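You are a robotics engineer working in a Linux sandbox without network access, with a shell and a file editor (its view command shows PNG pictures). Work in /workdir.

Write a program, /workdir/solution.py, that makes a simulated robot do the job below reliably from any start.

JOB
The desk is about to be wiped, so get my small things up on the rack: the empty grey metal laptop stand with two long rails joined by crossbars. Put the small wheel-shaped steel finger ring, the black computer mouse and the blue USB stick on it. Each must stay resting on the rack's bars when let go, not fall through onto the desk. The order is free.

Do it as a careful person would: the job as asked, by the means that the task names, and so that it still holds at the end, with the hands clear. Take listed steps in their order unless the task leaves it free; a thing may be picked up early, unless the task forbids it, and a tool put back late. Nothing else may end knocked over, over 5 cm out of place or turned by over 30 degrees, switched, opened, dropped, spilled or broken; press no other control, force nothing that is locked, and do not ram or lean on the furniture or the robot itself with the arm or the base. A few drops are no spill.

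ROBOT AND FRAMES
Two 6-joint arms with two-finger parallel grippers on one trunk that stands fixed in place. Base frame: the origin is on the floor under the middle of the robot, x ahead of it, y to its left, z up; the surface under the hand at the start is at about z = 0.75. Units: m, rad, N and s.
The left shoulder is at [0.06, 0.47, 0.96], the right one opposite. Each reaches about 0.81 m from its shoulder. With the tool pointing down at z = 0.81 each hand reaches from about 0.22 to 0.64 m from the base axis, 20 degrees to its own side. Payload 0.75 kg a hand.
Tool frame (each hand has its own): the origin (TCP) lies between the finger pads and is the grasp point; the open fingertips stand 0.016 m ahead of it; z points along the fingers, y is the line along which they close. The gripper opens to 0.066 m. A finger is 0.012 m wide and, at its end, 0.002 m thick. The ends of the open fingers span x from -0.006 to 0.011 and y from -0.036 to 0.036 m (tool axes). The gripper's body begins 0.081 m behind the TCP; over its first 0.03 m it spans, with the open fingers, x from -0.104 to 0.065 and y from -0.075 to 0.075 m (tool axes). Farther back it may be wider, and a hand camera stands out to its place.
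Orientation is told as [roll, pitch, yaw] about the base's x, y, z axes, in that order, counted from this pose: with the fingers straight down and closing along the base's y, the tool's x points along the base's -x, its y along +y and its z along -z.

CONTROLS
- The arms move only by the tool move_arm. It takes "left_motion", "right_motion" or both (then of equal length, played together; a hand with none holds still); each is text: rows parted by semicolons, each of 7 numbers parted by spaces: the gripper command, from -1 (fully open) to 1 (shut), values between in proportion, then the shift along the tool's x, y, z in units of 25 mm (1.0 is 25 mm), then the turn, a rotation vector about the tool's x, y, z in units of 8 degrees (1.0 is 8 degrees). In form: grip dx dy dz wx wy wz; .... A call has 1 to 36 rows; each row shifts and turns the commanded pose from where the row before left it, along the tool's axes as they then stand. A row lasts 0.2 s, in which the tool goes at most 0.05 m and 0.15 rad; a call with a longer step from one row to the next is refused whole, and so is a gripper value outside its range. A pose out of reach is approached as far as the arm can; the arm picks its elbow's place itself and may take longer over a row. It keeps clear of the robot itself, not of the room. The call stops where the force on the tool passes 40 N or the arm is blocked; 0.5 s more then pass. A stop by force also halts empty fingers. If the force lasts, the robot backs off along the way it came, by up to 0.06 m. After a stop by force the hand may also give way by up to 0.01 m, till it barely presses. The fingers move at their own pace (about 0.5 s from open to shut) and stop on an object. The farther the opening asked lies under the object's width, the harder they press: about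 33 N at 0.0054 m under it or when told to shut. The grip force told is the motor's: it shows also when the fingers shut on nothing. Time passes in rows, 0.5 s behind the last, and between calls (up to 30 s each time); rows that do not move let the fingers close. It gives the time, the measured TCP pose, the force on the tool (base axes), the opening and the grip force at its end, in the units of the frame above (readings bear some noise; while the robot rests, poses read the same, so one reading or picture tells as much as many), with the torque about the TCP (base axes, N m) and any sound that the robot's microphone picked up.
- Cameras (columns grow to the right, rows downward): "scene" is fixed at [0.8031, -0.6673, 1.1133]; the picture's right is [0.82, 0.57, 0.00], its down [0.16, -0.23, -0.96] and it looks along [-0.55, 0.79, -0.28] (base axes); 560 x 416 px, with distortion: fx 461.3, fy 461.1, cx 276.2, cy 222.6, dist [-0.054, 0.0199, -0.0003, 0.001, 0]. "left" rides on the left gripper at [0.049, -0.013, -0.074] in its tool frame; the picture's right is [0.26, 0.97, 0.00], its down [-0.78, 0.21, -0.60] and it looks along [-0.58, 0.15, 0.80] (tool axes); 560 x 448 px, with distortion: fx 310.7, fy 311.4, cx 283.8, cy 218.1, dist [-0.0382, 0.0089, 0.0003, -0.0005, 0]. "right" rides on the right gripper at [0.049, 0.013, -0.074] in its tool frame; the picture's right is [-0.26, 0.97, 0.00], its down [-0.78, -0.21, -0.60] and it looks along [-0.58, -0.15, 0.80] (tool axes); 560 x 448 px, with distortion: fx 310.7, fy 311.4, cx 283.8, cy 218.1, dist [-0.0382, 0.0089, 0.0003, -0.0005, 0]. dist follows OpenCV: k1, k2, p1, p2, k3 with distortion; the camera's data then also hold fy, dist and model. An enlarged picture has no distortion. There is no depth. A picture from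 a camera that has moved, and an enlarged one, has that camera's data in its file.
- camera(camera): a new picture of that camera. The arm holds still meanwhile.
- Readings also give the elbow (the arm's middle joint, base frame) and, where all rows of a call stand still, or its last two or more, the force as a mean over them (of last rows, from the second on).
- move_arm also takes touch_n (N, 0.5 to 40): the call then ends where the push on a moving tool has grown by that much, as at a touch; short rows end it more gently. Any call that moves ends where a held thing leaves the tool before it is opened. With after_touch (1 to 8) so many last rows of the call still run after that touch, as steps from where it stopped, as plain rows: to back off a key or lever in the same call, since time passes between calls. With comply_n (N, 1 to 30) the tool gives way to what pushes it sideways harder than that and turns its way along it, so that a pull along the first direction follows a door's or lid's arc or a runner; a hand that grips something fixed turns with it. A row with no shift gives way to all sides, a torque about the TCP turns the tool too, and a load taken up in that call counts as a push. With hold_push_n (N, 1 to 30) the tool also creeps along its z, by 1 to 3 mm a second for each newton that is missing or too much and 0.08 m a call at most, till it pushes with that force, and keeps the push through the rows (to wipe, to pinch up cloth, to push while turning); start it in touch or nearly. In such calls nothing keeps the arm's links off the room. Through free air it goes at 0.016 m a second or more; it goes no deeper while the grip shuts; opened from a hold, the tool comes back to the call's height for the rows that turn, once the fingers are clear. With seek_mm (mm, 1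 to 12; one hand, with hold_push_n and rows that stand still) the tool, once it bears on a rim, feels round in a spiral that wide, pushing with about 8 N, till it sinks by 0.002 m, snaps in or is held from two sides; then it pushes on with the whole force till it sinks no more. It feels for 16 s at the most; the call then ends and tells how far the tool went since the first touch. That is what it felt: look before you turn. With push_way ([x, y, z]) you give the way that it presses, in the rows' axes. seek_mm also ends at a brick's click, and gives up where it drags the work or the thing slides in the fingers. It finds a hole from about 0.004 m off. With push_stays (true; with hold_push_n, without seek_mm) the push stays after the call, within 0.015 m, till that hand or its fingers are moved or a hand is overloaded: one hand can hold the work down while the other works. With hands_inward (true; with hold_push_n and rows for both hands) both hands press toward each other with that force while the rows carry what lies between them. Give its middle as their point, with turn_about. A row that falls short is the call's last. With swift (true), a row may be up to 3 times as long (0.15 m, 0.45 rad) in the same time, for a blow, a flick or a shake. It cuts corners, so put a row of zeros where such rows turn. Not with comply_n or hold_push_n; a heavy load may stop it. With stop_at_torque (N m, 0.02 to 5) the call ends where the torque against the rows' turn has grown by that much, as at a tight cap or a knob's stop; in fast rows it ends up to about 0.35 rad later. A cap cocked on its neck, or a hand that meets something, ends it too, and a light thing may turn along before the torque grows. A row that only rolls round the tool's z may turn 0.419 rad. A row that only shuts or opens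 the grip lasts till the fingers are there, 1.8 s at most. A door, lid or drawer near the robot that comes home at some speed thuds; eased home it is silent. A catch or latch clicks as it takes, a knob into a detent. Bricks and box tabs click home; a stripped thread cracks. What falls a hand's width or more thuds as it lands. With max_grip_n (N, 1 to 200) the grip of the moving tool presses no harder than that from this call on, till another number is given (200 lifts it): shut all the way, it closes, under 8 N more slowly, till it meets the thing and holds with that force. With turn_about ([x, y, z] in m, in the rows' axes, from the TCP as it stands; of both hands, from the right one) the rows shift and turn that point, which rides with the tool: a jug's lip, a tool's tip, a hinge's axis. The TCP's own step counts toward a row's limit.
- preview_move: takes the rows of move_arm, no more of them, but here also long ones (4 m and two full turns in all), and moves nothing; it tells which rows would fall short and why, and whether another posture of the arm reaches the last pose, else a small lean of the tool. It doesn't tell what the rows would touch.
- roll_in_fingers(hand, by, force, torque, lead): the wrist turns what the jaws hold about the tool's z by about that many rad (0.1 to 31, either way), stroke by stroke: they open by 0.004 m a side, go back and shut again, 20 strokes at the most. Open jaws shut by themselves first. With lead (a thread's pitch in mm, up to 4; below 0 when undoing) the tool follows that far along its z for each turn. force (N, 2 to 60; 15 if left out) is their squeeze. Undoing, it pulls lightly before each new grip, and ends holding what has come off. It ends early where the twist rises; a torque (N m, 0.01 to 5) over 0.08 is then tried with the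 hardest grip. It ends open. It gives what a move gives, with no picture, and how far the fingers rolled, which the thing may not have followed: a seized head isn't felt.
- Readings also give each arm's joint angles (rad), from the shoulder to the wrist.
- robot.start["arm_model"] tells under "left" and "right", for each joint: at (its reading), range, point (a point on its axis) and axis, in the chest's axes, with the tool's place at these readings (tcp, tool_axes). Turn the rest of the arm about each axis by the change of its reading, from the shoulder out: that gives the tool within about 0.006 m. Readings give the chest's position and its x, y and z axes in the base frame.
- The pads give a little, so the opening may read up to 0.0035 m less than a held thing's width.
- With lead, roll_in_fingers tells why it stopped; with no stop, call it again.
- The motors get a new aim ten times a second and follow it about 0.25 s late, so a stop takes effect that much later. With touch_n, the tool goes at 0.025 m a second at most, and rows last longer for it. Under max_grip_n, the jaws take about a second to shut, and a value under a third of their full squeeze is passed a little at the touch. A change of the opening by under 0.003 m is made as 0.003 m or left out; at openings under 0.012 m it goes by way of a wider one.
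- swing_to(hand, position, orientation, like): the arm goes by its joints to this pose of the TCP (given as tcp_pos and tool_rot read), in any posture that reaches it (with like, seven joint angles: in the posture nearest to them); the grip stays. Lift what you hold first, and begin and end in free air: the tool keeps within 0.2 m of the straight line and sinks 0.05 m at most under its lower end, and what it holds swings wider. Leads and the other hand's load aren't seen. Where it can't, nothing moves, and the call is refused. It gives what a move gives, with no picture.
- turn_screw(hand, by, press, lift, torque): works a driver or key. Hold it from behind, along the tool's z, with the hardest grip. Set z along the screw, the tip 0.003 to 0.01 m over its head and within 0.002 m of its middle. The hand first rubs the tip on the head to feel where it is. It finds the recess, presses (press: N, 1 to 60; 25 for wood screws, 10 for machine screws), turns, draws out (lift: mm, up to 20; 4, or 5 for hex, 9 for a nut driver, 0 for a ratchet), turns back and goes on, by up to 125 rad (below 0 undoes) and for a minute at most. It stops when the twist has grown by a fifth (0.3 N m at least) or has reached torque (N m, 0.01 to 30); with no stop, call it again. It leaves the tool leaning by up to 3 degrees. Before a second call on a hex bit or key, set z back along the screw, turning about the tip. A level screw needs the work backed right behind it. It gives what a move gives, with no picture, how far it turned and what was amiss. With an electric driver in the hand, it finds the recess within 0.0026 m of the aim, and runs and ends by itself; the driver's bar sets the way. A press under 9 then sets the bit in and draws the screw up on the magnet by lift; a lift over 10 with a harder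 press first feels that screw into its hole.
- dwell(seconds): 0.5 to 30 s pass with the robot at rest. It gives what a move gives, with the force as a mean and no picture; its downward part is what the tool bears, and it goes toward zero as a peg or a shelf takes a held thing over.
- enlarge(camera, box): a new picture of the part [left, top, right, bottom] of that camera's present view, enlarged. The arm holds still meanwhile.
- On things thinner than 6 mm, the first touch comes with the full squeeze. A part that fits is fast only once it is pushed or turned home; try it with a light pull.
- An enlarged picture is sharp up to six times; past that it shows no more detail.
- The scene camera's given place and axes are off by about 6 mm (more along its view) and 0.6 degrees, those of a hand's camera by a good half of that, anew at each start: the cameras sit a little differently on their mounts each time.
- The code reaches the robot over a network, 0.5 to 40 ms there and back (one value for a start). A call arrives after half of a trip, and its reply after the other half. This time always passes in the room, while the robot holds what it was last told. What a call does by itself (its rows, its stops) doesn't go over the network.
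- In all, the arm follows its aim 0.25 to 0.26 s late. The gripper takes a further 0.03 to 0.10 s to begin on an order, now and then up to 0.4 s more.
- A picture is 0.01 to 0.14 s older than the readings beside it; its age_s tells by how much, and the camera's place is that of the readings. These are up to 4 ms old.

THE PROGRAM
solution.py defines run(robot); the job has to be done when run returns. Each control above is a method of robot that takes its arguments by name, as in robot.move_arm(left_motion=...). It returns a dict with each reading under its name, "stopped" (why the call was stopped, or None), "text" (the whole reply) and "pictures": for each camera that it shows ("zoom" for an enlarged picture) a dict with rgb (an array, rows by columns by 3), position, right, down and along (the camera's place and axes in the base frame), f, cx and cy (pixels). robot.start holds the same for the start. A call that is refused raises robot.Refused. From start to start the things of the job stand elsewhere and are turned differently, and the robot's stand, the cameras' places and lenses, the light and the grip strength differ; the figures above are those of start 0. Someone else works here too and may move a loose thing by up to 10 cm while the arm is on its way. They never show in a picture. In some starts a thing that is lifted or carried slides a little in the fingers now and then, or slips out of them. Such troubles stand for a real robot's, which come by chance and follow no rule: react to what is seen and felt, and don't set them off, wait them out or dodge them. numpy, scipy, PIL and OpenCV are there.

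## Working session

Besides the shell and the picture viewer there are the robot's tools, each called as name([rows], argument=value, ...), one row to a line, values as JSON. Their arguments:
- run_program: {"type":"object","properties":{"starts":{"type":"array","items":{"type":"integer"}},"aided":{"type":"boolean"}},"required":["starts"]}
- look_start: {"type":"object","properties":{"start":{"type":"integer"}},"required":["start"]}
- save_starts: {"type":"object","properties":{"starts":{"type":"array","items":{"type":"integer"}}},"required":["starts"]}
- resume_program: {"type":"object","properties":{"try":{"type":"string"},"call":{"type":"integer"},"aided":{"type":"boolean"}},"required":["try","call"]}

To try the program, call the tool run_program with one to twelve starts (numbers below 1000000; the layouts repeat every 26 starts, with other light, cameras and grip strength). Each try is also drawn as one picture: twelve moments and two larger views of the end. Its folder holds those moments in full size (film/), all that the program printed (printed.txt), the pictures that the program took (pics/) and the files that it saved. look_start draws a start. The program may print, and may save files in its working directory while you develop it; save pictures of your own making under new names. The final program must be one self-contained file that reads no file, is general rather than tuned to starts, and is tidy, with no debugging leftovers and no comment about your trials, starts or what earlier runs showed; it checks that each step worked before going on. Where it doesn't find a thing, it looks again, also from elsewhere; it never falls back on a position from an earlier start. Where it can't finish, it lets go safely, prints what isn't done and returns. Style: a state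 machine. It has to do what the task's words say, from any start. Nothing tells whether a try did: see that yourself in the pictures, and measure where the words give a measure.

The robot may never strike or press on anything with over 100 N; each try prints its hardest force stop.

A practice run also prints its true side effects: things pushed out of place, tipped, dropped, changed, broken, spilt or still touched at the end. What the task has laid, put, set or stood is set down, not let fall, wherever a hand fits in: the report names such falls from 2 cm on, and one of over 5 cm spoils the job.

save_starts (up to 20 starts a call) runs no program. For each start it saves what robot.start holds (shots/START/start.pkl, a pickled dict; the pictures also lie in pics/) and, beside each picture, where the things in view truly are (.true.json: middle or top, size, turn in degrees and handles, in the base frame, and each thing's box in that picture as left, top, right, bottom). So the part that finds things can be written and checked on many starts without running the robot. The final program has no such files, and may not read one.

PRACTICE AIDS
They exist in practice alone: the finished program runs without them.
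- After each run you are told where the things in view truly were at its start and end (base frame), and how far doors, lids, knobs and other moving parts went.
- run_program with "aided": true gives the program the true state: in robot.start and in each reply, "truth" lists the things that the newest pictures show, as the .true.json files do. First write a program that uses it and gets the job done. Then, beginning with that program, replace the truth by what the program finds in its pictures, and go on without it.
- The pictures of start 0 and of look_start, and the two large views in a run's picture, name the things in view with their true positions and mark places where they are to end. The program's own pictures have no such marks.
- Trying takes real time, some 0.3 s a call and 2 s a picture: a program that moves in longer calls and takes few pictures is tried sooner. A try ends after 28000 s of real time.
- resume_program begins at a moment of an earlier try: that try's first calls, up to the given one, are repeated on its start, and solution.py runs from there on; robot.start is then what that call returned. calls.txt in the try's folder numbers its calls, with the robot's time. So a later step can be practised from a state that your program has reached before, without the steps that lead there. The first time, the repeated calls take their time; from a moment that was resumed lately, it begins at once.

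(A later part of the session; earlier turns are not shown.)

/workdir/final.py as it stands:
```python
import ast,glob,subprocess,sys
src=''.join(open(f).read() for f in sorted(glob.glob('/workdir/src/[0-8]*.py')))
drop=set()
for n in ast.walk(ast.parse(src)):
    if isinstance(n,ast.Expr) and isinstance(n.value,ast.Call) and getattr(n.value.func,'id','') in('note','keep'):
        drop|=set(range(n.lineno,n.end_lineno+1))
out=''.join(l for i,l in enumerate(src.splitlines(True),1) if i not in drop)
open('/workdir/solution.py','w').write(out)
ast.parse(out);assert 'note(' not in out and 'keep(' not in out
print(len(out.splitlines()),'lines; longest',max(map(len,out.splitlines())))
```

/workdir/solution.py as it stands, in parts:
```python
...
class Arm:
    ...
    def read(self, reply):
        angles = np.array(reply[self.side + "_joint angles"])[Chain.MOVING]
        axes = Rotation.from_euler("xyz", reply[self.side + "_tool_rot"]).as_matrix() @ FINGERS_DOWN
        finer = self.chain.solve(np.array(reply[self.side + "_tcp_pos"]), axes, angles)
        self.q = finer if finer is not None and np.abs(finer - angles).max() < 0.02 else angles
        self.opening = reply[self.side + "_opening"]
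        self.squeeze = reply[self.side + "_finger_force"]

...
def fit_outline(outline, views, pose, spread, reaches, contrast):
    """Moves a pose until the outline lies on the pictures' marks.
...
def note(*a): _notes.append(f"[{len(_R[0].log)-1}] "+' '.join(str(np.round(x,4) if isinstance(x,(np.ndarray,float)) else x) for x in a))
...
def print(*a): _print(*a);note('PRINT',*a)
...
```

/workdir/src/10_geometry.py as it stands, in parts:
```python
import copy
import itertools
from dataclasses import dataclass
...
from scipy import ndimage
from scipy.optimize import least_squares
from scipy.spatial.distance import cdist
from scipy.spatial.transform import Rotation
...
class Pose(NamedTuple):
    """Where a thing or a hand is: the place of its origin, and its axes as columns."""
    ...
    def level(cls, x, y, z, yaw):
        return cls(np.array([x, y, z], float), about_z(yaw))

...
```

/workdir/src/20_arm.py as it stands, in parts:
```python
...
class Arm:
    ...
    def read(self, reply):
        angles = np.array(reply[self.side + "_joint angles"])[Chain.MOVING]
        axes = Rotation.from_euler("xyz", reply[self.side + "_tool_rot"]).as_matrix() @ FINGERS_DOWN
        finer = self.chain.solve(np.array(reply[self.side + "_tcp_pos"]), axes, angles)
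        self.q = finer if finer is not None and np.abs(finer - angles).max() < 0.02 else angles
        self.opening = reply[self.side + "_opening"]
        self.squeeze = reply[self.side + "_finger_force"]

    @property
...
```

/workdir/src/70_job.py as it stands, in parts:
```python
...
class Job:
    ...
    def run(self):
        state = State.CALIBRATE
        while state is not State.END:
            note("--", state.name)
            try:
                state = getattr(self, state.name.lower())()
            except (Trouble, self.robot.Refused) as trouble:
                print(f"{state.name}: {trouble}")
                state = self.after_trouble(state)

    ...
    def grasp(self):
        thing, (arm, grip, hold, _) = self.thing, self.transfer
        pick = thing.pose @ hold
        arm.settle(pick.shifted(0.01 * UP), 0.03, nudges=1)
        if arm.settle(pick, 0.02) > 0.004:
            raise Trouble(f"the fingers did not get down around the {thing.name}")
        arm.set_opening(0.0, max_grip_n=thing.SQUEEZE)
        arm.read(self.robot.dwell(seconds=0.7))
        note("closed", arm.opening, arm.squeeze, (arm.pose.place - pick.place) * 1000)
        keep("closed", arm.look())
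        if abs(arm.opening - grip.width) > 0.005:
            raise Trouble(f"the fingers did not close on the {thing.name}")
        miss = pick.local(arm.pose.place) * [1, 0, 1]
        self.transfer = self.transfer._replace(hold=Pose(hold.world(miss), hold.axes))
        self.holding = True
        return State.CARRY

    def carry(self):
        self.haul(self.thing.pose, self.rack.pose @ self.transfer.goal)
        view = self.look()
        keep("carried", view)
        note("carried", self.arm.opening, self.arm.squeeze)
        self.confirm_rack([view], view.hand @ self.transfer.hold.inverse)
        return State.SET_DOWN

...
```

```bash
cd /workdir && cat src/30_calib.py src/40_outline.py; cat dev.py; cat exp_drop.py
```

```text
# ---------------------------------------------------------------- self-calibration

# Survey poses of the left hand (x, y, z, yaw, lean, bank); the right one mirrors them.
SURVEY = [
    (0.37, 0.40, 0.98, 0.8, -0.50, -0.30),
    (0.32, 0.08, 1.02, 1.0, -0.40, 0.25),
    (0.44, 0.08, 0.99, 1.0, -0.35, -0.25),
    (0.49, 0.15, 1.00, 1.1, -0.20, -0.15),
    (0.57, 0.25, 1.00, 0.4, 0.15, -0.25),
    (0.52, 0.19, 1.01, 0.2, 0.05, -0.20),
    (0.30, 0.09, 0.93, -1.0, 0.20, 0.15),
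    (0.28, 0.16, 1.01, -0.9, -0.55, 0.00),
    (0.36, 0.32, 1.02, -1.1, -0.35, -0.10),
    (0.40, 0.32, 1.01, -0.2, -0.50, -0.30),
]
ERROR_SPREAD = np.array([0.02, 0.008, 0.008, 0.04, 0.04, 0.04] + [0.003] * 3 + [0.005] * 3)
VIEW_SPREAD = np.array([0.0003] * 3 + [0.0012] * 3)


def desk_features(view):
    """Pixels and descriptors of features, found in the picture as seen from straight above."""
    step = np.clip((view.place[2] - DESK_Z) / 330, 0.0006, 0.001)
    grid = level_grid(view.place[:2] - 380 * step, view.place[:2] + 380 * step, DESK_Z, step)
    seen = view.shows(grid).astype(np.float32)
    grey = view.sample(view.grey, grid) * seen
    weight = cv2.GaussianBlur(seen, (0, 0), 14) + 1e-6
    detail = (grey - cv2.GaussianBlur(grey, (0, 0), 14) / weight) * seen
    detail /= np.sqrt(cv2.GaussianBlur(detail ** 2, (0, 0), 14) / weight) + 0.06
    image = np.clip(128 + 50 * detail, 0, 255).astype(np.uint8)
    sift = cv2.SIFT_create(1500, contrastThreshold=0.03, enable_precise_upscale=True)
    keys = sift.detect(image, cv2.erode(seen.astype(np.uint8), np.ones((11, 11))))
    keys = [cv2.KeyPoint(*spot, size, 0) for spot, size in {key.pt: key.size for key in keys}.items() if size < 12]
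    if len(keys) < 2:
        return np.zeros((0, 2)), np.zeros((0, 128))
    keys, looks = sift.compute(image, keys)
    spots = grid[0, 0] + step * np.array([(key.pt[1], key.pt[0], 0) for key in keys])
    return view.project(spots), np.sqrt(looks / (looks.sum(1, keepdims=True) + 1e-6))


def feature_tracks(views, features, gate):
    """Features seen in three views or more: view numbers, track numbers, slopes, first guesses."""
    parent = {}

    def root(node):
        while parent.setdefault(node, node) != node:
            node = parent[node]
        return node

    usable = [i for i, (pixels, _) in enumerate(features) if len(pixels) > 10]
    spots = {i: views[i].on_plane(features[i][0], DESK_Z)[:, :2] for i in usable}
    slopes = {i: views[i].slopes(features[i][0]) for i in usable}
    for i, j in itertools.combinations(usable, 2):
        likeness = np.where(cdist(spots[i], spots[j]) < gate, features[i][1] @ features[j][1].T, 0.0)
        own = np.arange(len(likeness))
        best = likeness.argmax(1)
        second, first = np.partition(likeness, -2, axis=1)[:, -2:].T
        clear = (first > 0.9) & (1 - first < 0.55 * (1 - second)) & (likeness.argmax(0)[best] == own)
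        a, b = own[clear], best[clear]
        if len(a) < 14:
            continue
        agree = cv2.findEssentialMat(slopes[i][a], slopes[j][b], np.eye(3), cv2.RANSAC, 0.999, 0.003)[1]
        if agree is not None and agree.sum() >= 12:
            for m, n in zip(a[agree[:, 0] > 0], b[agree[:, 0] > 0]):
                parent[root((i, m))] = root((j, n))
    groups = {}
    for node in list(parent):
        groups.setdefault(root(node), []).append(node)
    sightings, guesses = [], []
    for group in groups.values():
        if len(group) < 3 or len({i for i, _ in group}) < len(group):
            continue
        rays = np.array([views[i].axes @ np.r_[slopes[i][m], 1] for i, m in group])
        point, firmness = meet(np.array([views[i].place for i, _ in group]), rays)
        if firmness > 0.02 and abs(point[2] - DESK_Z) < 0.08:
            sightings += [(i, len(guesses), *slopes[i][m]) for i, m in group]
            guesses.append(point)
    sightings = np.array(sightings).reshape(-1, 4)
    return sightings[:, 0].astype(int), sightings[:, 1].astype(int), sightings[:, 2:], np.array(guesses)


def meet(origins, rays):
    """The point nearest to all rays, and how firmly they fix it."""
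    rays = rays / np.linalg.norm(rays, axis=1, keepdims=True)
    across = np.eye(3) - rays[:, :, None] * rays[:, None, :]
    total = across.sum(0) + 1e-9 * np.eye(3)
    return np.linalg.solve(total, np.einsum("nij,nj->i", across, origins)), np.linalg.eigvalsh(total)[0]


def desk_level(heights):
    """The lowest height at which features crowd."""
    levels = DESK_Z + np.arange(-0.015, 0.015, 0.0002)
    crowd = np.exp(-0.5 * ((heights - levels[:, None]) / 0.0009) ** 2).sum(1)
    peaks = (crowd == ndimage.maximum_filter1d(crowd, 21)) & (crowd >= 0.35 * crowd.max())
    return levels[peaks.argmax()]


def calibrate_arms(arms, views, gate):
    """Bundle adjustment for each arm's joint offsets and camera mount.

    Gives the number of well fitting sightings for each arm."""
    seen_in, track, slopes, points = feature_tracks(views, [desk_features(view) for view in views], gate)
    if len(points) < 40:
        return [0] * len(arms)
    owner = np.array([arms.index(view.arm) for view in views])
    shared = 12 * len(arms)
    spread = np.r_[np.tile(ERROR_SPREAD, len(arms)), np.tile(VIEW_SPREAD, len(views))]
    state = np.r_[np.concatenate([arm.errors for arm in arms]), np.zeros(6 * len(views))]
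    for sweep in range(30):
        places, axes = np.zeros((len(views), 3)), np.zeros((len(views), 3, 3))
        follows = np.zeros((len(views), 6, len(state)))
        for i, view in enumerate(views):
            mine, own = slice(12 * owner[i], 12 * owner[i] + 12), slice(shared + 6 * i, shared + 6 * i + 6)
            place, rot = view.pose_with(state[mine])
            _, tool, joint_axes, joint_points = view.arm.chain.frames(view.q + state[mine][:6])
            follows[i, :3, mine] = np.c_[np.cross(joint_axes, place - joint_points).T, tool, np.zeros((3, 3))]
            follows[i, 3:, mine] = np.c_[joint_axes.T, np.zeros((3, 3)), tool]
            follows[i, :, own] = np.eye(6)
            places[i], axes[i] = place + state[own][:3], turn(state[own][3:]) @ rot
        offset = points[track] - places[seen_in]
        local = np.einsum("nji,nj->ni", axes[seen_in], offset)
        depth = np.maximum(local[:, 2:], 0.03)
        miss = (local[:, :2] / depth - slopes) / 0.0016
        size = np.linalg.norm(miss, axis=1)
        weight = 1 / np.sqrt(1 + (size / max(1.0, 40 * 0.75 ** sweep)) ** 2)
        lens = np.concatenate([np.tile(np.eye(2), (len(local), 1, 1)), -(local[:, :2] / depth)[:, :, None]], 2)
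        by_point = np.einsum("nab,ncb->nac", lens, axes[seen_in]) * (weight / depth[:, 0] / 0.0016)[:, None, None]
        by_pose = np.concatenate([-by_point, np.cross(by_point, offset[:, None])], 2)
        by_state = by_pose @ follows[seen_in]
        miss *= weight[:, None]
        stiff = np.tile(100 * np.eye(3), (len(points), 1, 1))
        pull, link = np.zeros((len(points), 3)), np.zeros((len(points), 3, len(state)))
        if sweep >= 18:
            on_desk = (np.abs(points[:, 2] - desk_level(points[:, 2])) < 0.0015) / 0.001 ** 2
            stiff[:, 2, 2] += on_desk
            pull[:, 2] += on_desk * (points[:, 2] - DESK_Z)
        np.add.at(stiff, track, by_point.transpose(0, 2, 1) @ by_point)
        np.add.at(pull, track, np.einsum("nab,na->nb", by_point, miss))
        np.add.at(link, track, by_point.transpose(0, 2, 1) @ by_state)
        loose = np.linalg.inv(stiff)
        flat, flat_link = by_state.reshape(-1, len(state)), link.reshape(-1, len(state))
        eased = (loose @ link).reshape(-1, len(state))
        step = -np.linalg.solve(flat.T @ flat - flat_link.T @ eased + np.diag(spread ** -2),
                                flat.T @ miss.ravel() - eased.T @ pull.ravel() + state / spread ** 2)
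        state += step
        points = points - np.einsum("nab,nb->na", loose, pull + link @ step)
    for k, arm in enumerate(arms):
        arm.errors = state[12 * k:12 * k + 12].copy()
    for view in views:
        view.refresh()
    return [int(np.sum((owner[seen_in] == k) & (size < 2))) for k in range(len(arms))]


# ---------------------------------------------------------------- fitting known outlines to pictures

@dataclass
class Outline:
    """Points on a thing's marks, in its own frame.

    A mark is a line of the given width, bright (shade 1) or dark (shade -1), or a step
    (width 0), brighter to the left of its way (shade 1) or to either side (shade 0)."""
    points: np.ndarray
    ways: np.ndarray
    facing: np.ndarray
    width: np.ndarray
    shade: np.ndarray

    @classmethod
    def along(cls, corners, spacing, width=0.0, shade=1.0, facing=UP):
        corners = np.asarray(corners, float)
        lengths = np.r_[0, np.cumsum(np.linalg.norm(np.diff(corners, axis=0), axis=1))]
        count = max(2, round(lengths[-1] / spacing))
        stops = np.linspace(0, lengths[-1], count + 1)
        ends = np.stack([np.interp(stops, lengths, axis) for axis in corners.T], 1)
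        ways = np.diff(ends, axis=0)
        return cls((ends[1:] + ends[:-1]) / 2, ways / np.linalg.norm(ways, axis=1, keepdims=True),
                   np.tile(facing, (count, 1)), np.full(count, width), np.full(count, shade))

    @classmethod
    def join(cls, parts):
        return cls(*(np.concatenate(column) for column in zip(*(vars(part).values() for part in parts))))


def find_marks(outline, pose, view, reach, contrast):
    """Searches across each visible mark, up to reach (m).

    Gives the marks' numbers, pixel normals, found pixels, strengths and pixels per metre."""
    points, ways = pose.world(outline.points), outline.ways @ pose.axes.T
    sight = view.place - points
    distance = np.linalg.norm(sight, axis=1)
    front = np.sum(sight * (outline.facing @ pose.axes.T), 1) > 0.25 * distance
    index = np.flatnonzero(front & view.shows(points))
    if not len(index):
        return index, np.zeros((0, 2)), np.zeros((0, 2)), np.zeros(0), np.zeros(0)
    pixels = view.project(points[index])
    way = view.project(points[index] + 0.0005 * ways[index]) - pixels
    way /= np.linalg.norm(way, axis=1, keepdims=True) + 1e-9
    normal = np.c_[way[:, 1], -way[:, 0]]
    scale = view.focal[0] / ((points[index] - view.place) @ view.axes[:, 2])
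    span = max(2.5, reach * np.median(scale))
    offsets = np.linspace(-span, span, 2 * int(2 * span) + 1)
    width, shade = (outline.width[index] * scale)[:, None], outline.shade[index, None]

    def profile(shift):
        across = pixels[:, None] + normal[:, None] * (offsets + shift)[..., None]
        total = 0
        for slide in (-1.5, 0.0, 1.5):
            at = (across + slide * way[:, None]).astype(np.float32)
            total = total + cv2.remap(view.smooth, at[..., 0], at[..., 1], cv2.INTER_LINEAR,
                                      borderMode=cv2.BORDER_REPLICATE)
        return total / 3 * np.where(shade < 0, -1, 1)

    flank = width / 2 + 1.6
    left, middle, right = profile(flank), profile(0 * flank), profile(-flank)
    ridge = middle - np.maximum(left, right) / 2 - (left + right) / 4
    step = profile(0 * flank + 1.0) - profile(0 * flank - 1.0)
    response = np.where(width > 0, ridge, np.where(shade == 0, np.abs(step), step))
    peaks = (response[:, 1:-1] >= response[:, :-2]) & (response[:, 1:-1] >= response[:, 2:])
    merit = np.tanh(response[:, 1:-1] / (4 * contrast)) * (1 - 0.4 * (offsets[1:-1] / span) ** 2)
    best = np.where(peaks, merit, -9).argmax(1) + 1
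    rows = np.arange(len(index))
    before, peak, after = (response[rows, best + k] for k in (-1, 0, 1))
    finer = np.clip((before - after) / np.minimum(2 * (before + after - 2 * peak), -1e-6), -0.5, 0.5)
    found = pixels + normal * (offsets[best] + finer * (offsets[1] - offsets[0]))[:, None]
    return index, normal, found, np.where(peaks[rows, best - 1], peak, 0.0), scale


def fit_outline(outline, views, pose, spread, reaches, contrast):
    """Moves a pose until the outline lies on the pictures' marks.

    spread tells how far each of x, y, z and the turns about them is expected to be off.
    Gives the pose, the share of visible marks that were found and how many were visible."""
    first, spread = pose, np.asarray(spread, float)
    hits = visible = 0
    for reach in reaches:
        marks = [(view, *find_marks(outline, pose, view, reach, contrast)) for view in views]
        marks = [mark for mark in marks if len(mark[1])]
        if not marks:
            return first, 0.0, 0
        for _ in range(4):
            slopes, misses, weights, hits = [], [], [], 0
            for view, index, normal, found, strength, scale in marks:
                points = pose.world(outline.points[index])
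                pixels = view.project(points)
                slope = np.stack([np.sum((view.project(points + 1e-4 * axis) - pixels) * normal, 1) / 1e-4
                                  for axis in np.eye(3)], 1) / scale[:, None]
                miss = np.sum((found - pixels) * normal, 1) / scale
                noise = 0.0004 + 0.4 / scale
                good = strength > contrast
                slopes.append(np.c_[slope, np.cross(points - pose.place, slope)])
                misses.append(miss)
                weights.append(good / noise ** 2 / (1 + (miss / np.maximum(noise, reach / 3)) ** 2) ** 2)
                hits += np.sum(good & (np.abs(miss) < 1.5 * noise))
            slope, miss, weight = np.vstack(slopes), np.concatenate(misses), np.concatenate(weights) / 4
            moved = np.r_[pose.place - first.place, turn_between(first.axes, pose.axes)]
            step = np.linalg.solve(slope.T @ (slope * weight[:, None]) + np.diag(spread ** -2),
                                   slope.T @ (weight * miss) - moved / spread ** 2)
            pose, visible = Pose(pose.place + step[:3], turn(step[3:]) @ pose.axes), len(miss)
    return pose, float(hits / visible), visible

# ---- dev harness
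import pickle as _pk, time as _time
class Logged:
    def __init__(s,robot):
        s._r=robot;s.start=robot.start;s.Refused=robot.Refused;s.log=[('start',{},robot.start)]
    def __getattr__(s,n):
        def f(**kw):
            r=getattr(s._r,n)(**kw);s.log.append((n,kw,{k:v for k,v in r.items() if k!='pictures'}));return r
        return f
def pack(v):
    d=dict(v.__dict__);d['arm']=v.arm.side;[d.pop(k) for k in ('grey','smooth','clear','hand')];return d
_notes=[];_kept=[];_R=[]
def note(*a): _notes.append(f"[{len(_R[0].log)-1}] "+' '.join(str(np.round(x,4) if isinstance(x,(np.ndarray,float)) else x) for x in a))
def keep(tag,*views): _kept.extend((f'{len(_R[0].log)-1} {tag}',v) for v in views)
_print=print
def print(*a): _print(*a);note('PRINT',*a)
def run(robot):
    np.set_printoptions(precision=4,suppress=True,linewidth=200)
    robot=Logged(robot);_R[:]=[robot];job=Job(robot)
    try: job.run()
    finally:
        open('notes.txt','w').write('\n'.join(_notes)+'\n')
        _pk.dump((robot.log,dict(views=[pack(v) for v in job.overview],more=[(t,pack(v)) for t,v in _kept],err={a.side:a.errors for a in job.arms})),open('log.pkl','wb'))

_haul=Job.haul;_dropped=set()
def _drop_haul(self,start,goal):
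    if self.thing.name not in _dropped:
        _dropped.add(self.thing.name)
        rng=np.random.default_rng(int(abs(self.robot.start['left_tcp_pos'][0])*1e4)+len(_dropped))
        height=carry_height(self.thing,self.transfer,start,goal,self.rack.lips()+self.others())
        self.move_held(start.at_height(height),0.05)
        f=rng.uniform(FLO,FHI)
        mid=Pose(start.place+f*(goal.place-start.place),turn(f*turn_between(start.axes,goal.axes))@start.axes).at_height(height)
        self.move_held(mid,0.08)
        self.arm.set_opening(min(self.transfer.grip.width+0.005,FULL_OPENING));self.arm.set_opening(0.0)
        self.arm.read(self.robot.dwell(seconds=0.7))
        print('DROP',self.thing.name,round(f,2),self.arm.opening)
        start=mid
    _haul(self,start,goal)
Job.haul=_drop_haul
FLO,FHI=0.3,1.0
```

```bash
cd /workdir && ls runs/022_start32; cat runs/022_start32/printed.txt | head -30; ls runs/022_start32/*.txt; grep -v settle runs/022_start32/log.txt 2>/dev/null | cut -c1-170 | sed -n 1,140p
```

```text
calls.txt
film
film.png
log.pkl
notes.txt
pics
printed.txt
solution.py
DROP mouse 0.44 0.0
CARRY: the mouse slipped out of the fingers
DROP USB stick 0.9 0.0
CARRY: the USB stick slipped out of the fingers
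DROP ring 0.6 0.0
CARRY: the ring slipped out of the fingers
The mouse is on the rack.
The USB stick is on the rack.
The ring is on the rack.
runs/022_start32/calls.txt
runs/022_start32/notes.txt
runs/022_start32/printed.txt
```

```bash
cd /workdir && for s in 26 27 32; do echo == $s; grep -v settle runs/022_start$s/notes.txt | grep -E "DRAG|drag|pressed|PRINT|plan|on rack" | cut -c1-150; done
```

```text
== 26
[74] on rack [200.6183 244.4617 -29.7371] [35.3402  3.2221] -1.0
[74] plan mouse left 1.3 goal [ 0.037   0.     -0.0024] 0 -0.011 0 pick rpy [ -5. -15.  19.]
[98] PRINT DROP mouse 0.98 0.0
[99] PRINT CARRY: the mouse slipped out of the fingers
[109] on rack [40.5686  1.2609 -1.1004] [-0.0209  1.2886] 0.0231
[118] on rack [40.9822  1.2618 -0.5014] [-0.1585  0.3813] 0.0231
[128] on rack [  58.9339 -245.2256  -14.4479] [-135.2886    3.1804] -1.0
[128] plan USB stick right 0.5 goal [-0.045  -0.0724  0.    ] 180 -0.003 0 pick rpy [ 0. -5. 27.]
[139] PRINT APPROACH: the USB stick is not where it was
[182] on rack [  76.5057 -186.4349  -16.0244] [-147.4061    3.1804] -1.0
[182] plan USB stick right 0.4 goal [-0.045  -0.0724  0.    ] 180 -0.003 0 pick rpy [ 0. -5. 15.]
[204] PRINT DROP USB stick 0.86 0.0
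[205] PRINT CARRY: the USB stick slipped out of the fingers
[224] on rack [ -32.7478 -136.6823  -11.9321] [153.0604   3.1804] -1.0
[224] plan USB stick left 0.8 goal [-0.045  -0.0724  0.    ] 180 -0.003 0 pick rpy [  0. -10. -45.]
[269] on rack [-42.6944 -73.3353   2.0276] [179.9136   3.1804] 0.008
[279] on rack [-169.2001  208.5953  -12.2427] [17.7048  3.9705] -1.0
[279] plan ring left 0.4 goal [-0.045   0.0724  0.    ] -30 0.0 0 pick rpy [-0.  1. -0.]
[301] PRINT DROP ring 0.57 0.0
[302] PRINT CARRY: the ring slipped out of the fingers
[312] on rack [-99.1533 129.1907 -13.8406] [-9.3311  3.9123] -1.0
[312] plan ring left 2.2 goal [-0.06    0.0724  0.    ] -60 0.0 0 pick rpy [ 0.  1. 33.]
[353] on rack [-58.609   71.6691   0.7399] [-59.9682   0.5076] 0.0105
[362] on rack [41.0254  1.3344 -1.0549] [-0.0054  0.0505] 0.0231
[372] on rack [-42.6248 -73.5936   2.8117] [179.8545   3.202 ] 0.008
[372] PRINT The mouse is on the rack.
[372] PRINT The USB stick is on the rack.
[372] PRINT The ring is on the rack.
== 27
[74] on rack [218.0958 256.642  -29.0651] [30.6421  2.5489] -1.0
[74] plan mouse left 2.7 goal [ 0.037   0.     -0.0024] 0 -0.011 0 pick rpy [ -5. -25.  19.]
[98] PRINT DROP mouse 0.35 0.0
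[99] PRINT CARRY: the mouse slipped out of the fingers
[109] on rack [151.4818 171.0035 -24.4843] [19.2035  2.6642] -1.0
[109] plan mouse left 1.9 goal [ 0.037   0.     -0.0024] 0 -0.005 0 pick rpy [ -5. -10.   7.]
[152] on rack [36.4309  0.912  -1.8171] [-0.1686  0.4942] 0.0231
[162] on rack [  15.6942 -166.5466  -14.2243] [128.0513   2.6943] -1.0
[162] plan USB stick right 1.5 goal [-0.045  -0.0724  0.    ] 180 -0.003 0 pick rpy [  0. -15. -65.]
[186] PRINT DROP USB stick 0.72 0.0
[187] PRINT CARRY: the USB stick slipped out of the fingers
[197] on rack [-30.2986 -98.7466 -12.3275] [-174.2517    2.6943] -1.0
[197] plan USB stick right 45.1 goal [-0.03   -0.0724  0.    ] 180 -0.001 -90 pick rpy [  0. -20.  82.]
[197] -- DRAG
[197] drag [ 0.361  -0.0366  0.7729] [-0.0104 -0.0386  0.    ] 2.1353
[203]    pressed [1.6371 0.9611 3.0401]
[204]    dragged [-0.9299  1.511   3.1556]
[214] on rack [ -34.3945 -134.3359  -10.4777] [-172.5235    2.6943] -1.0
[214] plan USB stick left 2.6 goal [-0.045  -0.0724  0.    ] 180 -0.003 0 pick rpy [  0. -20.  -6.]
[258] on rack [-42.7016 -74.7085   3.7313] [-178.4936    2.6943] 0.008
[268] on rack [-74.9967 147.164  -17.0897] [13.5385  3.4552] -1.0
[268] plan ring left 0.0 goal [-0.06    0.0724  0.    ] 0 0.0 0 pick rpy [-0.  1. -0.]
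[291] PRINT DROP ring 0.59 0.0
[292] PRINT CARRY: the ring slipped out of the fingers
[311] on rack [-57.5237 109.9438 -17.4672] [13.5374  3.5418] -1.0
[311] plan ring left 4.5 goal [-0.045   0.0724  0.    ] -90 0.0 0 pick rpy [ 1. 16. 60.]
[351] on rack [-42.2276  72.5727  -0.6827] [-89.3485   0.5967] 0.0105
[360] on rack [35.9161  0.6932 -2.0234] [-0.3676  0.6589] 0.0231
[370] on rack [-42.2748 -74.7864   3.5851] [-178.7439    2.7025] 0.008
[370] PRINT The mouse is on the rack.
[370] PRINT The USB stick is on the rack.
[370] PRINT The ring is on the rack.
== 32
[74] on rack [233.4312 202.9259 -30.1336] [179.4143   4.3359] -1.0
[74] plan mouse left 0.9 goal [ 0.037   0.     -0.0024] 180 -0.011 0 pick rpy [  0. -15.  -0.]
[99] PRINT DROP mouse 0.44 0.0
[100] PRINT CARRY: the mouse slipped out of the fingers
[110] on rack [144.3563 111.6098 -23.4132] [171.0801   4.4333] -1.0
[110] plan mouse left 1.4 goal [ 0.037   0.     -0.0024] 180 -0.005 0 pick rpy [ 0. -5. -8.]
[150] on rack [36.8662 -1.3794 -1.0737] [179.5776   0.6166] 0.0243
[160] on rack [ -43.2616 -250.776   -12.6359] [9.8636 4.3044] -1.0
[160] plan USB stick right 0.1 goal [-0.045  -0.0724  0.    ] 0 -0.003 0 pick rpy [ 0. -5. 10.]
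[183] PRINT DROP USB stick 0.9 0.0
[184] PRINT CARRY: the USB stick slipped out of the fingers
[194] on rack [ -38.6328 -102.2191   -2.4729] [-5.9307 89.8601] -1.0
[194] plan USB stick right 29.5 goal [-0.045  -0.0724  0.    ] 0 -0.003 0 pick rpy [ 90.   0. -11.]
[194] -- DRAG
[194] drag [ 0.339  -0.0743  0.7831] [-0.   -0.04  0.  ] 1.3504
[201]    pressed [ 0.814  -0.656   1.3514]
[202]    dragged [-1.6597  0.2139 -3.342 ]
[221] on rack [ -40.3219 -116.5105  -13.0423] [-4.0571  4.3044] -1.0
[221] plan USB stick right 17.4 goal [-0.03   -0.0724  0.    ] 0 -0.001 -90 pick rpy [  0. -10.  86.]
[221] -- DRAG
[221] drag [ 0.3386 -0.0841  0.7725] [-0.   -0.04  0.  ] 0.0
[225]    pressed [1.0438 1.1675 2.8697]
[226]    dragged [0.7939 0.7972 3.0756]
[236] on rack [ -39.7139 -153.2833  -12.7071] [-4.3095  4.3044] -1.0
[236] plan USB stick right 2.1 goal [-0.045  -0.0724  0.    ] 0 -0.003 0 pick rpy [-0. -5. -4.]
[275] on rack [-45.1799 -71.6936   1.933 ] [-0.2731  4.3044] 0.008
[285] on rack [-34.1524 212.3643 -11.6122] [-0.2835  5.2235] -1.0
[285] plan ring left 0.0 goal [-0.06    0.0724  0.    ] 0 0.0 0 pick rpy [-0.  1. -0.]
[307] PRINT DROP ring 0.6 0.0
[308] PRINT CARRY: the ring slipped out of the fingers
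[327] on rack [-44.2938 126.6226 -11.7599] [-0.284   5.1788] -1.0
[327] plan ring left 2.3 goal [-0.06    0.0724  0.    ] 30 0.0 0 pick rpy [ -1.  -4. -30.]
[366] on rack [-59.2816  72.2912   2.7693] [30.0172  0.2886] 0.0105
[375] on rack [36.903  -2.0122 -1.3265] [179.6164   0.933 ] 0.0243
[385] on rack [-45.1976 -71.556    2.5974] [-0.752   4.3039] 0.008
[385] PRINT The mouse is on the rack.
[385] PRINT The USB stick is on the rack.
[385] PRINT The ring is on the rack.
```

View /workdir/runs/022_start32/film.png

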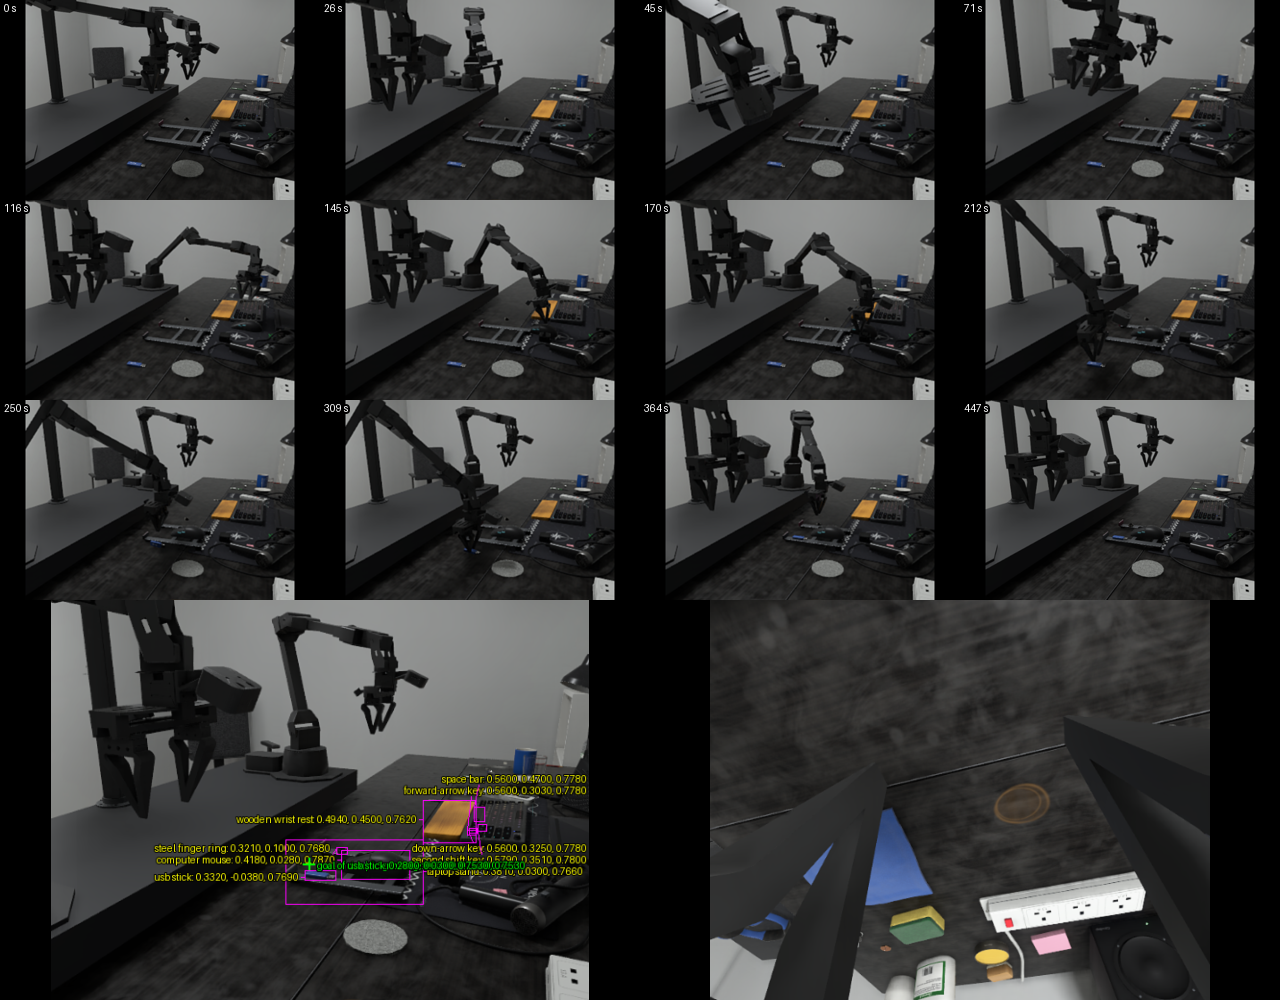

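```bash
cd /workdir && python final.py && awk 'length>120{print FILENAME": "FNR": "length": "$0}' solution.py; python - <<'E'
import ast,re,collections
src=open('/workdir/solution.py').read();t=ast.parse(src)
words=collections.Counter(re.findall(r'[A-Za-z_][A-Za-z_0-9]*',src))
defs=set()
for n in ast.walk(t):
    if isinstance(n,(ast.FunctionDef,ast.ClassDef)): defs.add(n.name)
    if isinstance(n,ast.Name) and isinstance(n.ctx,ast.Store): defs.add(n.id)
    if isinstance(n,ast.Attribute) and isinstance(n.ctx,ast.Store): defs.add(n.attr)
    if isinstance(n,ast.alias): defs.add((n.asname or n.name).split('.')[0])
print('once',[d for d in defs if words[d]==1])
loads={n.attr for n in ast.walk(t) if isinstance(n,ast.Attribute) and isinstance(n.ctx,ast.Load)}
print('attr never read',{n.attr for n in ast.walk(t) if isinstance(n,ast.Attribute) and isinstance(n.ctx,ast.Store)}-loads)
for f in ast.walk(t):
    if isinstance(f,ast.FunctionDef):
        st={n.id for n in ast.walk(f) if isinstance(n,ast.Name) and isinstance(n.ctx,ast.Store)}|{a.arg for a in f.args.args}
        ld={n.id for n in ast.walk(f) if isinstance(n,ast.Name) and isinstance(n.ctx,ast.Load)}
        u=st-ld-{'_','self'}
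        if u: print(f.name,u)
E
```

```text
1549 lines; longest 130
solution.py: 838: 122:         pose, share, visible = fit_outline(self.outline, views, self.pose, [0.002] * 3 + [0.003] * 3, (0.004, 0.002), 0.1)
solution.py: 895: 124:             found = [(score / (1 + np.sum((pose.place - self.pose.place) ** 2) / 0.25 ** 2), pose) for score, pose in found]
solution.py: 1067: 124:         for x, y, slant in itertools.product((0.027, 0.037, 0.047), np.linspace(-0.06, 0.06, 9), np.linspace(-0.6, 0.6, 7)):
solution.py: 1072: 121:                 goals += [(Pose.level(x, y, 0.0 if on_rail else rack.BAR_Z, slant + yaw), drawback) for yaw in self.YAWS]
solution.py: 1091: 121:     """Which arm moves a thing in which grip, its hand's pose in the thing's frame and the thing's goal in the rack's."""
solution.py: 1196: 130:     for arm, yaw, lean, bank in itertools.product(arms, (-0.5, 0.0, 0.5), np.arange(-0.5, 0.75, 0.1), np.arange(-0.3, 0.31, 0.1)):
once ['approach', 'find_rack', 'find', 'finish', 'least_squares', '__matmul__', 'calibrate', 'inspect', 'carry', 'squeeze', 'put_back', 'choose', 'set_down', 'grasp', 'drag', 'let_go']
attr never read {'squeeze'}
```

```bash
cd /workdir && python - <<'E'
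def sub(f,a,b):
    s=open('src/'+f).read(); assert s.count(a)==1,(f,a,s.count(a)); open('src/'+f,'w').write(s.replace(a,b))
sub('10_geometry.py','from scipy.optimize import least_squares\n','')
sub('10_geometry.py','import copy\n','''"""Puts the ring, the mouse and the USB stick on the laptop stand.

The hands' cameras first survey the desk, which also calibrates the arms. Each thing is then found, taken,
carried low and set down: the mouse across the crossbars, the stick and the ring on a rail. A close look
checks each result, and a step that fails leads back to finding the thing anew. See Job for the states.
"""

import copy
''')
sub('20_arm.py','        self.squeeze = reply[self.side + "_finger_force"]\n','')
sub('70_job.py','note("closed", arm.opening, arm.squeeze, ','note("closed", arm.opening, ')
sub('70_job.py','note("carried", self.arm.opening, self.arm.squeeze)','note("carried", self.arm.opening)')
sub('70_job.py','except (Trouble, self.robot.Refused) as trouble:','except (Trouble, self.robot.Refused, ValueError, cv2.error) as trouble:')
sub('50_things.py','''        pose, share, visible = fit_outline(self.outline, views, self.pose, [0.002] * 3 + [0.003] * 3, (0.004, 0.002), 0.1)
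        note("rack check", (pose.place - self.pose.place) * 1000, share, visible)
''','''        _, share, visible = fit_outline(self.outline, views, self.pose, [0.002] * 3 + [0.003] * 3, (0.004, 0.002), 0.1)
        note("rack check", share, visible)
''')
sub('50_things.py','''            found = [(score / (1 + np.sum((pose.place - self.pose.place) ** 2) / 0.25 ** 2), pose) for score, pose in found]
''','''            found = [(score / (1 + np.sum((pose.place - self.pose.place) ** 2) / 0.25 ** 2), pose)
                     for score, pose in found]
''')
sub('50_things.py','''        for x, y, slant in itertools.product((0.027, 0.037, 0.047), np.linspace(-0.06, 0.06, 9), np.linspace(-0.6, 0.6, 7)):
''','''        for x, y, slant in itertools.product(
                (0.027, 0.037, 0.047), np.linspace(-0.06, 0.06, 9), np.linspace(-0.6, 0.6, 7)):
''')
sub('50_things.py','''                goals += [(Pose.level(x, y, 0.0 if on_rail else rack.BAR_Z, slant + yaw), drawback) for yaw in self.YAWS]
''','''                z = 0.0 if on_rail else rack.BAR_Z
                goals += [(Pose.level(x, y, z, slant + yaw), drawback) for yaw in self.YAWS]
''')
sub('60_plan.py','''"""Which arm moves a thing in which grip, its hand's pose in the thing's frame and the thing's goal in the rack's."""''',
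 '''"""An arm and its grip, the hand's pose in the thing's frame, and the thing's goal in the rack's frame."""''')
sub('60_plan.py','''    for arm, yaw, lean, bank in itertools.product(arms, (-0.5, 0.0, 0.5), np.arange(-0.5, 0.75, 0.1), np.arange(-0.3, 0.31, 0.1)):
''','''    for arm, yaw, lean, bank in itertools.product(
            arms, (-0.5, 0.0, 0.5), np.arange(-0.5, 0.75, 0.1), np.arange(-0.3, 0.31, 0.1)):
''')
E
python final.py && python -c "import solution" && grep -n -i -E "start [0-9]|trial|debug|truth|open\(|pickle" solution.py; grep -n "squeeze" *.py | grep -v solution | head
```

```text
1558 lines; longest 119
```

run_program(starts=[130,131,132,133,134,135,136,137,138,139,140,141])

```text
start 130: the program ran to its end; ended at 269 s after 212 calls; force stops 0; side effects: none; picture: runs/023_start130/film.png
truly, at the start (base frame, m): steel finger ring middle [0.27, 0.282, 0.754], turned -94.0 degrees; laptop stand middle [0.364, 0.031, 0.766], turned -108.0 degrees; computer mouse middle [0.631, 0.199, 0.772], turned -73.0 degrees; usb stick middle [0.343, -0.22, 0.754], turned -154.0 degrees; forward-arrow key middle [0.56, 0.303, 0.778], slid to -0.0 (shut 0.0, open 0.004); down-arrow key middle [0.56, 0.325, 0.778], slid to -0.0 (shut 0.0, open 0.004); back-arrow key middle [0.56, 0.344, 0.778], slid to -0.0 (shut 0.0, open 0.004); second control key middle [0.56, 0.363, 0.778], slid to -0.0 (shut 0.0, open 0.004); page-down key middle [0.579, 0.303, 0.78], slid to -0.0 (shut 0.0, open 0.004); up-arrow key middle [0.579, 0.325, 0.78], slid to -0.0 (shut 0.0, open 0.004); function key middle [0.56, 0.382, 0.778], slid to -0.0 (shut 0.0, open 0.004); second shift key middle [0.579, 0.352, 0.78], slid to -0.0 (shut 0.0, open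 0.004); second alt key middle [0.56, 0.402, 0.778], slid to -0.0 (shut 0.0, open 0.004); page-up key middle [0.598, 0.303, 0.781], slid to -0.0 (shut 0.0, open 0.004); slash key middle [0.579, 0.378, 0.78], slid to -0.0 (shut 0.0, open 0.004); enter key middle [0.598, 0.337, 0.781], slid to -0.0 (shut 0.0, open 0.004)
truly, at the end (base frame, m): steel finger ring middle [0.346, 0.112, 0.771], turned -52.0 degrees; laptop stand middle [0.364, 0.031, 0.766], turned -108.0 degrees; computer mouse middle [0.401, 0.017, 0.787], turned -106.0 degrees; usb stick middle [0.299, -0.021, 0.769], turned 161.0 degrees; wooden wrist rest middle [0.493, 0.45, 0.762], turned -90.0 degrees; function key middle [0.56, 0.382, 0.778], slid to -0.0 (shut 0.0, open 0.004); second control key middle [0.56, 0.363, 0.778], slid to -0.0 (shut 0.0, open 0.004); second alt key middle [0.56, 0.402, 0.778], slid to -0.0 (shut 0.0, open 0.004); back-arrow key middle [0.56, 0.344, 0.778], slid to -0.0 (shut 0.0, open 0.004); down-arrow key middle [0.56, 0.325, 0.778], slid to -0.0 (shut 0.0, open 0.004); forward-arrow key middle [0.56, 0.303, 0.778], slid to -0.0 (shut 0.0, open 0.004); space bar middle [0.56, 0.471, 0.778], slid to -0.0 (shut 0.0, open 0.004); slash key middle [0.579, 0.378, 0.78], slid to -0.0 (shut 0.0, open 0.004); full-stop key middle [0.579, 0.397, 0.78], slid to -0.0 (shut 0.0, open 0.004); second shift key middle [0.579, 0.352, 0.78], slid to -0.0 (shut 0.0, open 0.004); comma key middle [0.579, 0.416, 0.78], slid to -0.0 (shut 0.0, open 0.004)
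truly, parts that move: forward-arrow key slides from 0 (shut) to 4 (open) mm: -0 at the start, -0 to -0 on the way, -0 at the end; down-arrow key slides from 0 (shut) to 4 (open) mm: -0 at the start, -0 to -0 on the way, -0 at the end; back-arrow key slides from 0 (shut) to 4 (open) mm: -0 at the start, -0 to -0 on the way, -0 at the end; second control key slides from 0 (shut) to 4 (open) mm: -0 at the start, -0 to -0 on the way, -0 at the end; page-down key slides from 0 (shut) to 4 (open) mm: -0 at the start, -0 to -0 on the way, -0 at the end; up-arrow key slides from 0 (shut) to 4 (open) mm: -0 at the start, -0 to -0 on the way, -0 at the end; function key slides from 0 (shut) to 4 (open) mm: -0 at the start, -0 to -0 on the way, -0 at the end; second shift key slides from 0 (shut) to 4 (open) mm: -0 at the start, -0 to -0 on the way, -0 at the end
The mouse is on the rack.
The USB stick is on the rack.
The ring is on the rack.

start 131: the program ran to its end; ended at 304 s after 246 calls; force stops 0; side effects: none; picture: runs/023_start131/film.png
truly, at the start (base frame, m): steel finger ring middle [0.372, 0.213, 0.754], turned -172.0 degrees; laptop stand middle [0.41, 0.052, 0.766], turned -104.0 degrees; computer mouse middle [0.681, 0.249, 0.772], turned -73.0 degrees; usb stick middle [0.386, -0.114, 0.754], turned 114.0 degrees; forward-arrow key middle [0.61, 0.353, 0.778], slid to -0.0 (shut 0.0, open 0.004); down-arrow key middle [0.61, 0.375, 0.778], slid to -0.0 (shut 0.0, open 0.004); back-arrow key middle [0.61, 0.394, 0.778], slid to -0.0 (shut 0.0, open 0.004); second control key middle [0.61, 0.413, 0.778], slid to -0.0 (shut 0.0, open 0.004); page-down key middle [0.629, 0.353, 0.78], slid to -0.0 (shut 0.0, open 0.004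); wooden wrist rest middle [0.543, 0.5, 0.762], turned -90.0 degrees; up-arrow key middle [0.629, 0.375, 0.78], slid to -0.0 (shut 0.0, open 0.004); function key middle [0.61, 0.432, 0.778], slid to -0.0 (shut 0.0, open 0.004); second shift key middle [0.629, 0.402, 0.78], slid to -0.0 (shut 0.0, open 0.004); second alt key middle [0.61, 0.452, 0.778], slid to -0.0 (shut 0.0, open 0.004); page-up key middle [0.648, 0.353, 0.781], slid to -0.0 (shut 0.0, open 0.004); slash key middle [0.629, 0.428, 0.78], slid to -0.0 (shut 0.0, open 0.004)
truly, at the end (base frame, m): steel finger ring middle [0.366, 0.137, 0.771], turned 174.0 degrees; laptop stand middle [0.41, 0.052, 0.766], turned -104.0 degrees; computer mouse middle [0.442, 0.043, 0.786], turned -104.0 degrees; usb stick middle [0.351, -0.004, 0.769], turned 166.0 degrees; wooden wrist rest middle [0.543, 0.5, 0.762], turned -90.0 degrees; down-arrow key middle [0.61, 0.375, 0.778], slid to -0.0 (shut 0.0, open 0.004); back-arrow key middle [0.61, 0.394, 0.778], slid to -0.0 (shut 0.0, open 0.004); forward-arrow key middle [0.61, 0.353, 0.778], slid to -0.0 (shut 0.0, open 0.004); second control key middle [0.61, 0.413, 0.778], slid to -0.0 (shut 0.0, open 0.004); function key middle [0.61, 0.432, 0.778], slid to -0.0 (shut 0.0, open 0.004); second alt key middle [0.61, 0.452, 0.778], slid to -0.0 (shut 0.0, open 0.004); up-arrow key middle [0.629, 0.375, 0.78], slid to -0.0 (shut 0.0, open 0.004); second shift key middle [0.629, 0.402, 0.78], slid to -0.0 (shut 0.0, open 0.004); page-down key middle [0.629, 0.353, 0.78], slid to -0.0 (shut 0.0, open 0.004); slash key middle [0.629, 0.428, 0.78], slid to -0.0 (shut 0.0, open 0.004); full-stop key middle [0.629, 0.447, 0.78], slid to -0.0 (shut 0.0, open 0.004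)
truly, parts that move: forward-arrow key slides from 0 (shut) to 4 (open) mm: -0 at the start, -0 to -0 on the way, -0 at the end; down-arrow key slides from 0 (shut) to 4 (open) mm: -0 at the start, -0 to -0 on the way, -0 at the end; back-arrow key slides from 0 (shut) to 4 (open) mm: -0 at the start, -0 to -0 on the way, -0 at the end; second control key slides from 0 (shut) to 4 (open) mm: -0 at the start, -0 to -0 on the way, -0 at the end; page-down key slides from 0 (shut) to 4 (open) mm: -0 at the start, -0 to -0 on the way, -0 at the end; up-arrow key slides from 0 (shut) to 4 (open) mm: -0 at the start, -0 to -0 on the way, -0 at the end; function key slides from 0 (shut) to 4 (open) mm: -0 at the start, -0 to -0 on the way, -0 at the end; second shift key slides from 0 (shut) to 4 (open) mm: -0 at the start, -0 to -0 on the way, -0 at the end
APPROACH: the USB stick is not where it was
The mouse is on the rack.
The USB stick is on the rack.
The ring is on the rack.

start 132: the program ran to its end; ended at 317 s after 262 calls; force stops 0; side effects: none; picture: runs/023_start132/film.png
truly, at the start (base frame, m): steel finger ring middle [0.406, 0.233, 0.754], turned 134.0 degrees; laptop stand middle [0.423, 0.094, 0.766], turned -84.0 degrees; computer mouse middle [0.681, 0.282, 0.772], turned 92.0 degrees; usb stick middle [0.386, -0.233, 0.754], turned 87.0 degrees; grey felt coaster middle [0.53, -0.12, 0.752], turned -90.0 degrees; earbud case lid middle [0.598, 0.126, 0.774], turned to -0.0 degrees (shut 0.0, open 105.0); earbud case middle [0.598, 0.126, 0.761], turned -85.0 degrees; forward-arrow key middle [0.61, 0.353, 0.778], slid to -0.0 (shut 0.0, open 0.004); down-arrow key middle [0.61, 0.375, 0.778], slid to -0.0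 (shut 0.0, open 0.004); main mouse button middle [0.648, 0.267, 0.775], slid to -0.0 (shut 0.0, open 0.001); mouse wheel middle [0.65, 0.281, 0.775], turned to -0.0 degrees (shut 0.0, open 360.0); page-down key middle [0.629, 0.353, 0.78], slid to -0.0 (shut 0.0, open 0.004); second mouse button middle [0.648, 0.295, 0.775], slid to -0.0 (shut 0.0, open 0.001); back-arrow key middle [0.61, 0.394, 0.778], slid to -0.0 (shut 0.0, open 0.004); up-arrow key middle [0.629, 0.375, 0.78], slid to -0.0 (shut 0.0, open 0.004); page-up key middle [0.648, 0.353, 0.781], slid to -0.0 (shut 0.0, open 0.004)
truly, at the end (base frame, m): steel finger ring middle [0.352, 0.16, 0.768], turned 132.0 degrees; laptop stand middle [0.423, 0.094, 0.766], turned -84.0 degrees; computer mouse middle [0.461, 0.1, 0.787], turned 96.0 degrees; usb stick middle [0.386, 0.017, 0.77], turned 7.0 degrees; wooden wrist rest middle [0.544, 0.5, 0.762], turned -90.0 degrees; second mouse button middle [0.427, 0.111, 0.788], slid to -0.0 (shut 0.0, open 0.001); mouse wheel middle [0.43, 0.097, 0.789], turned to -0.0 degrees (shut 0.0, open 360.0); down-arrow key middle [0.61, 0.375, 0.778], slid to -0.0 (shut 0.0, open 0.004); back-arrow key middle [0.61, 0.394, 0.778], slid to -0.0 (shut 0.0, open 0.004); forward-arrow key middle [0.61, 0.353, 0.778], slid to -0.0 (shut 0.0, open 0.004); second control key middle [0.61, 0.413, 0.778], slid to -0.0 (shut 0.0, open 0.004); function key middle [0.61, 0.432, 0.778], slid to -0.0 (shut 0.0, open 0.004); main mouse button middle [0.429, 0.083, 0.788], slid to -0.0 (shut 0.0, open 0.001); second alt key middle [0.61, 0.451, 0.778], slid to -0.0 (shut 0.0, open 0.004); up-arrow key middle [0.629, 0.375, 0.78], slid to -0.0 (shut 0.0, open 0.004); second shift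 key middle [0.629, 0.401, 0.78], slid to -0.0 (shut 0.0, open 0.004)
truly, parts that move: earbud case lid turns from 0 (shut) to 105 (open) degrees: -0 at the start, -0 to -0 on the way, -0 at the end; forward-arrow key slides from 0 (shut) to 4 (open) mm: -0 at the start, -0 to -0 on the way, -0 at the end; down-arrow key slides from 0 (shut) to 4 (open) mm: -0 at the start, -0 to -0 on the way, -0 at the end; main mouse button slides from 0 (shut) to 1 (open) mm: -0 at the start, -0 to -0 on the way, -0 at the end; mouse wheel turns from 0 (shut) to 360 (open) degrees: -0 at the start, -0 to -0 on the way, -0 at the end; page-down key slides from 0 (shut) to 4 (open) mm: -0 at the start, -0 to -0 on the way, -0 at the end; second mouse button slides from 0 (shut) to 1 (open) mm: -0 at the start, -0 to -0 on the way, -0 at the end; back-arrow key slides from 0 (shut) to 4 (open) mm: -0 at the start, -0 to -0 on the way, -0 at the end
APPROACH: the ring is not where it was
The mouse is on the rack.
The USB stick is on the rack.
The ring is on the rack.

start 133: the program ran to its end; ended at 285 s after 218 calls; force stops 0; side effects: none; picture: runs/023_start133/film.png
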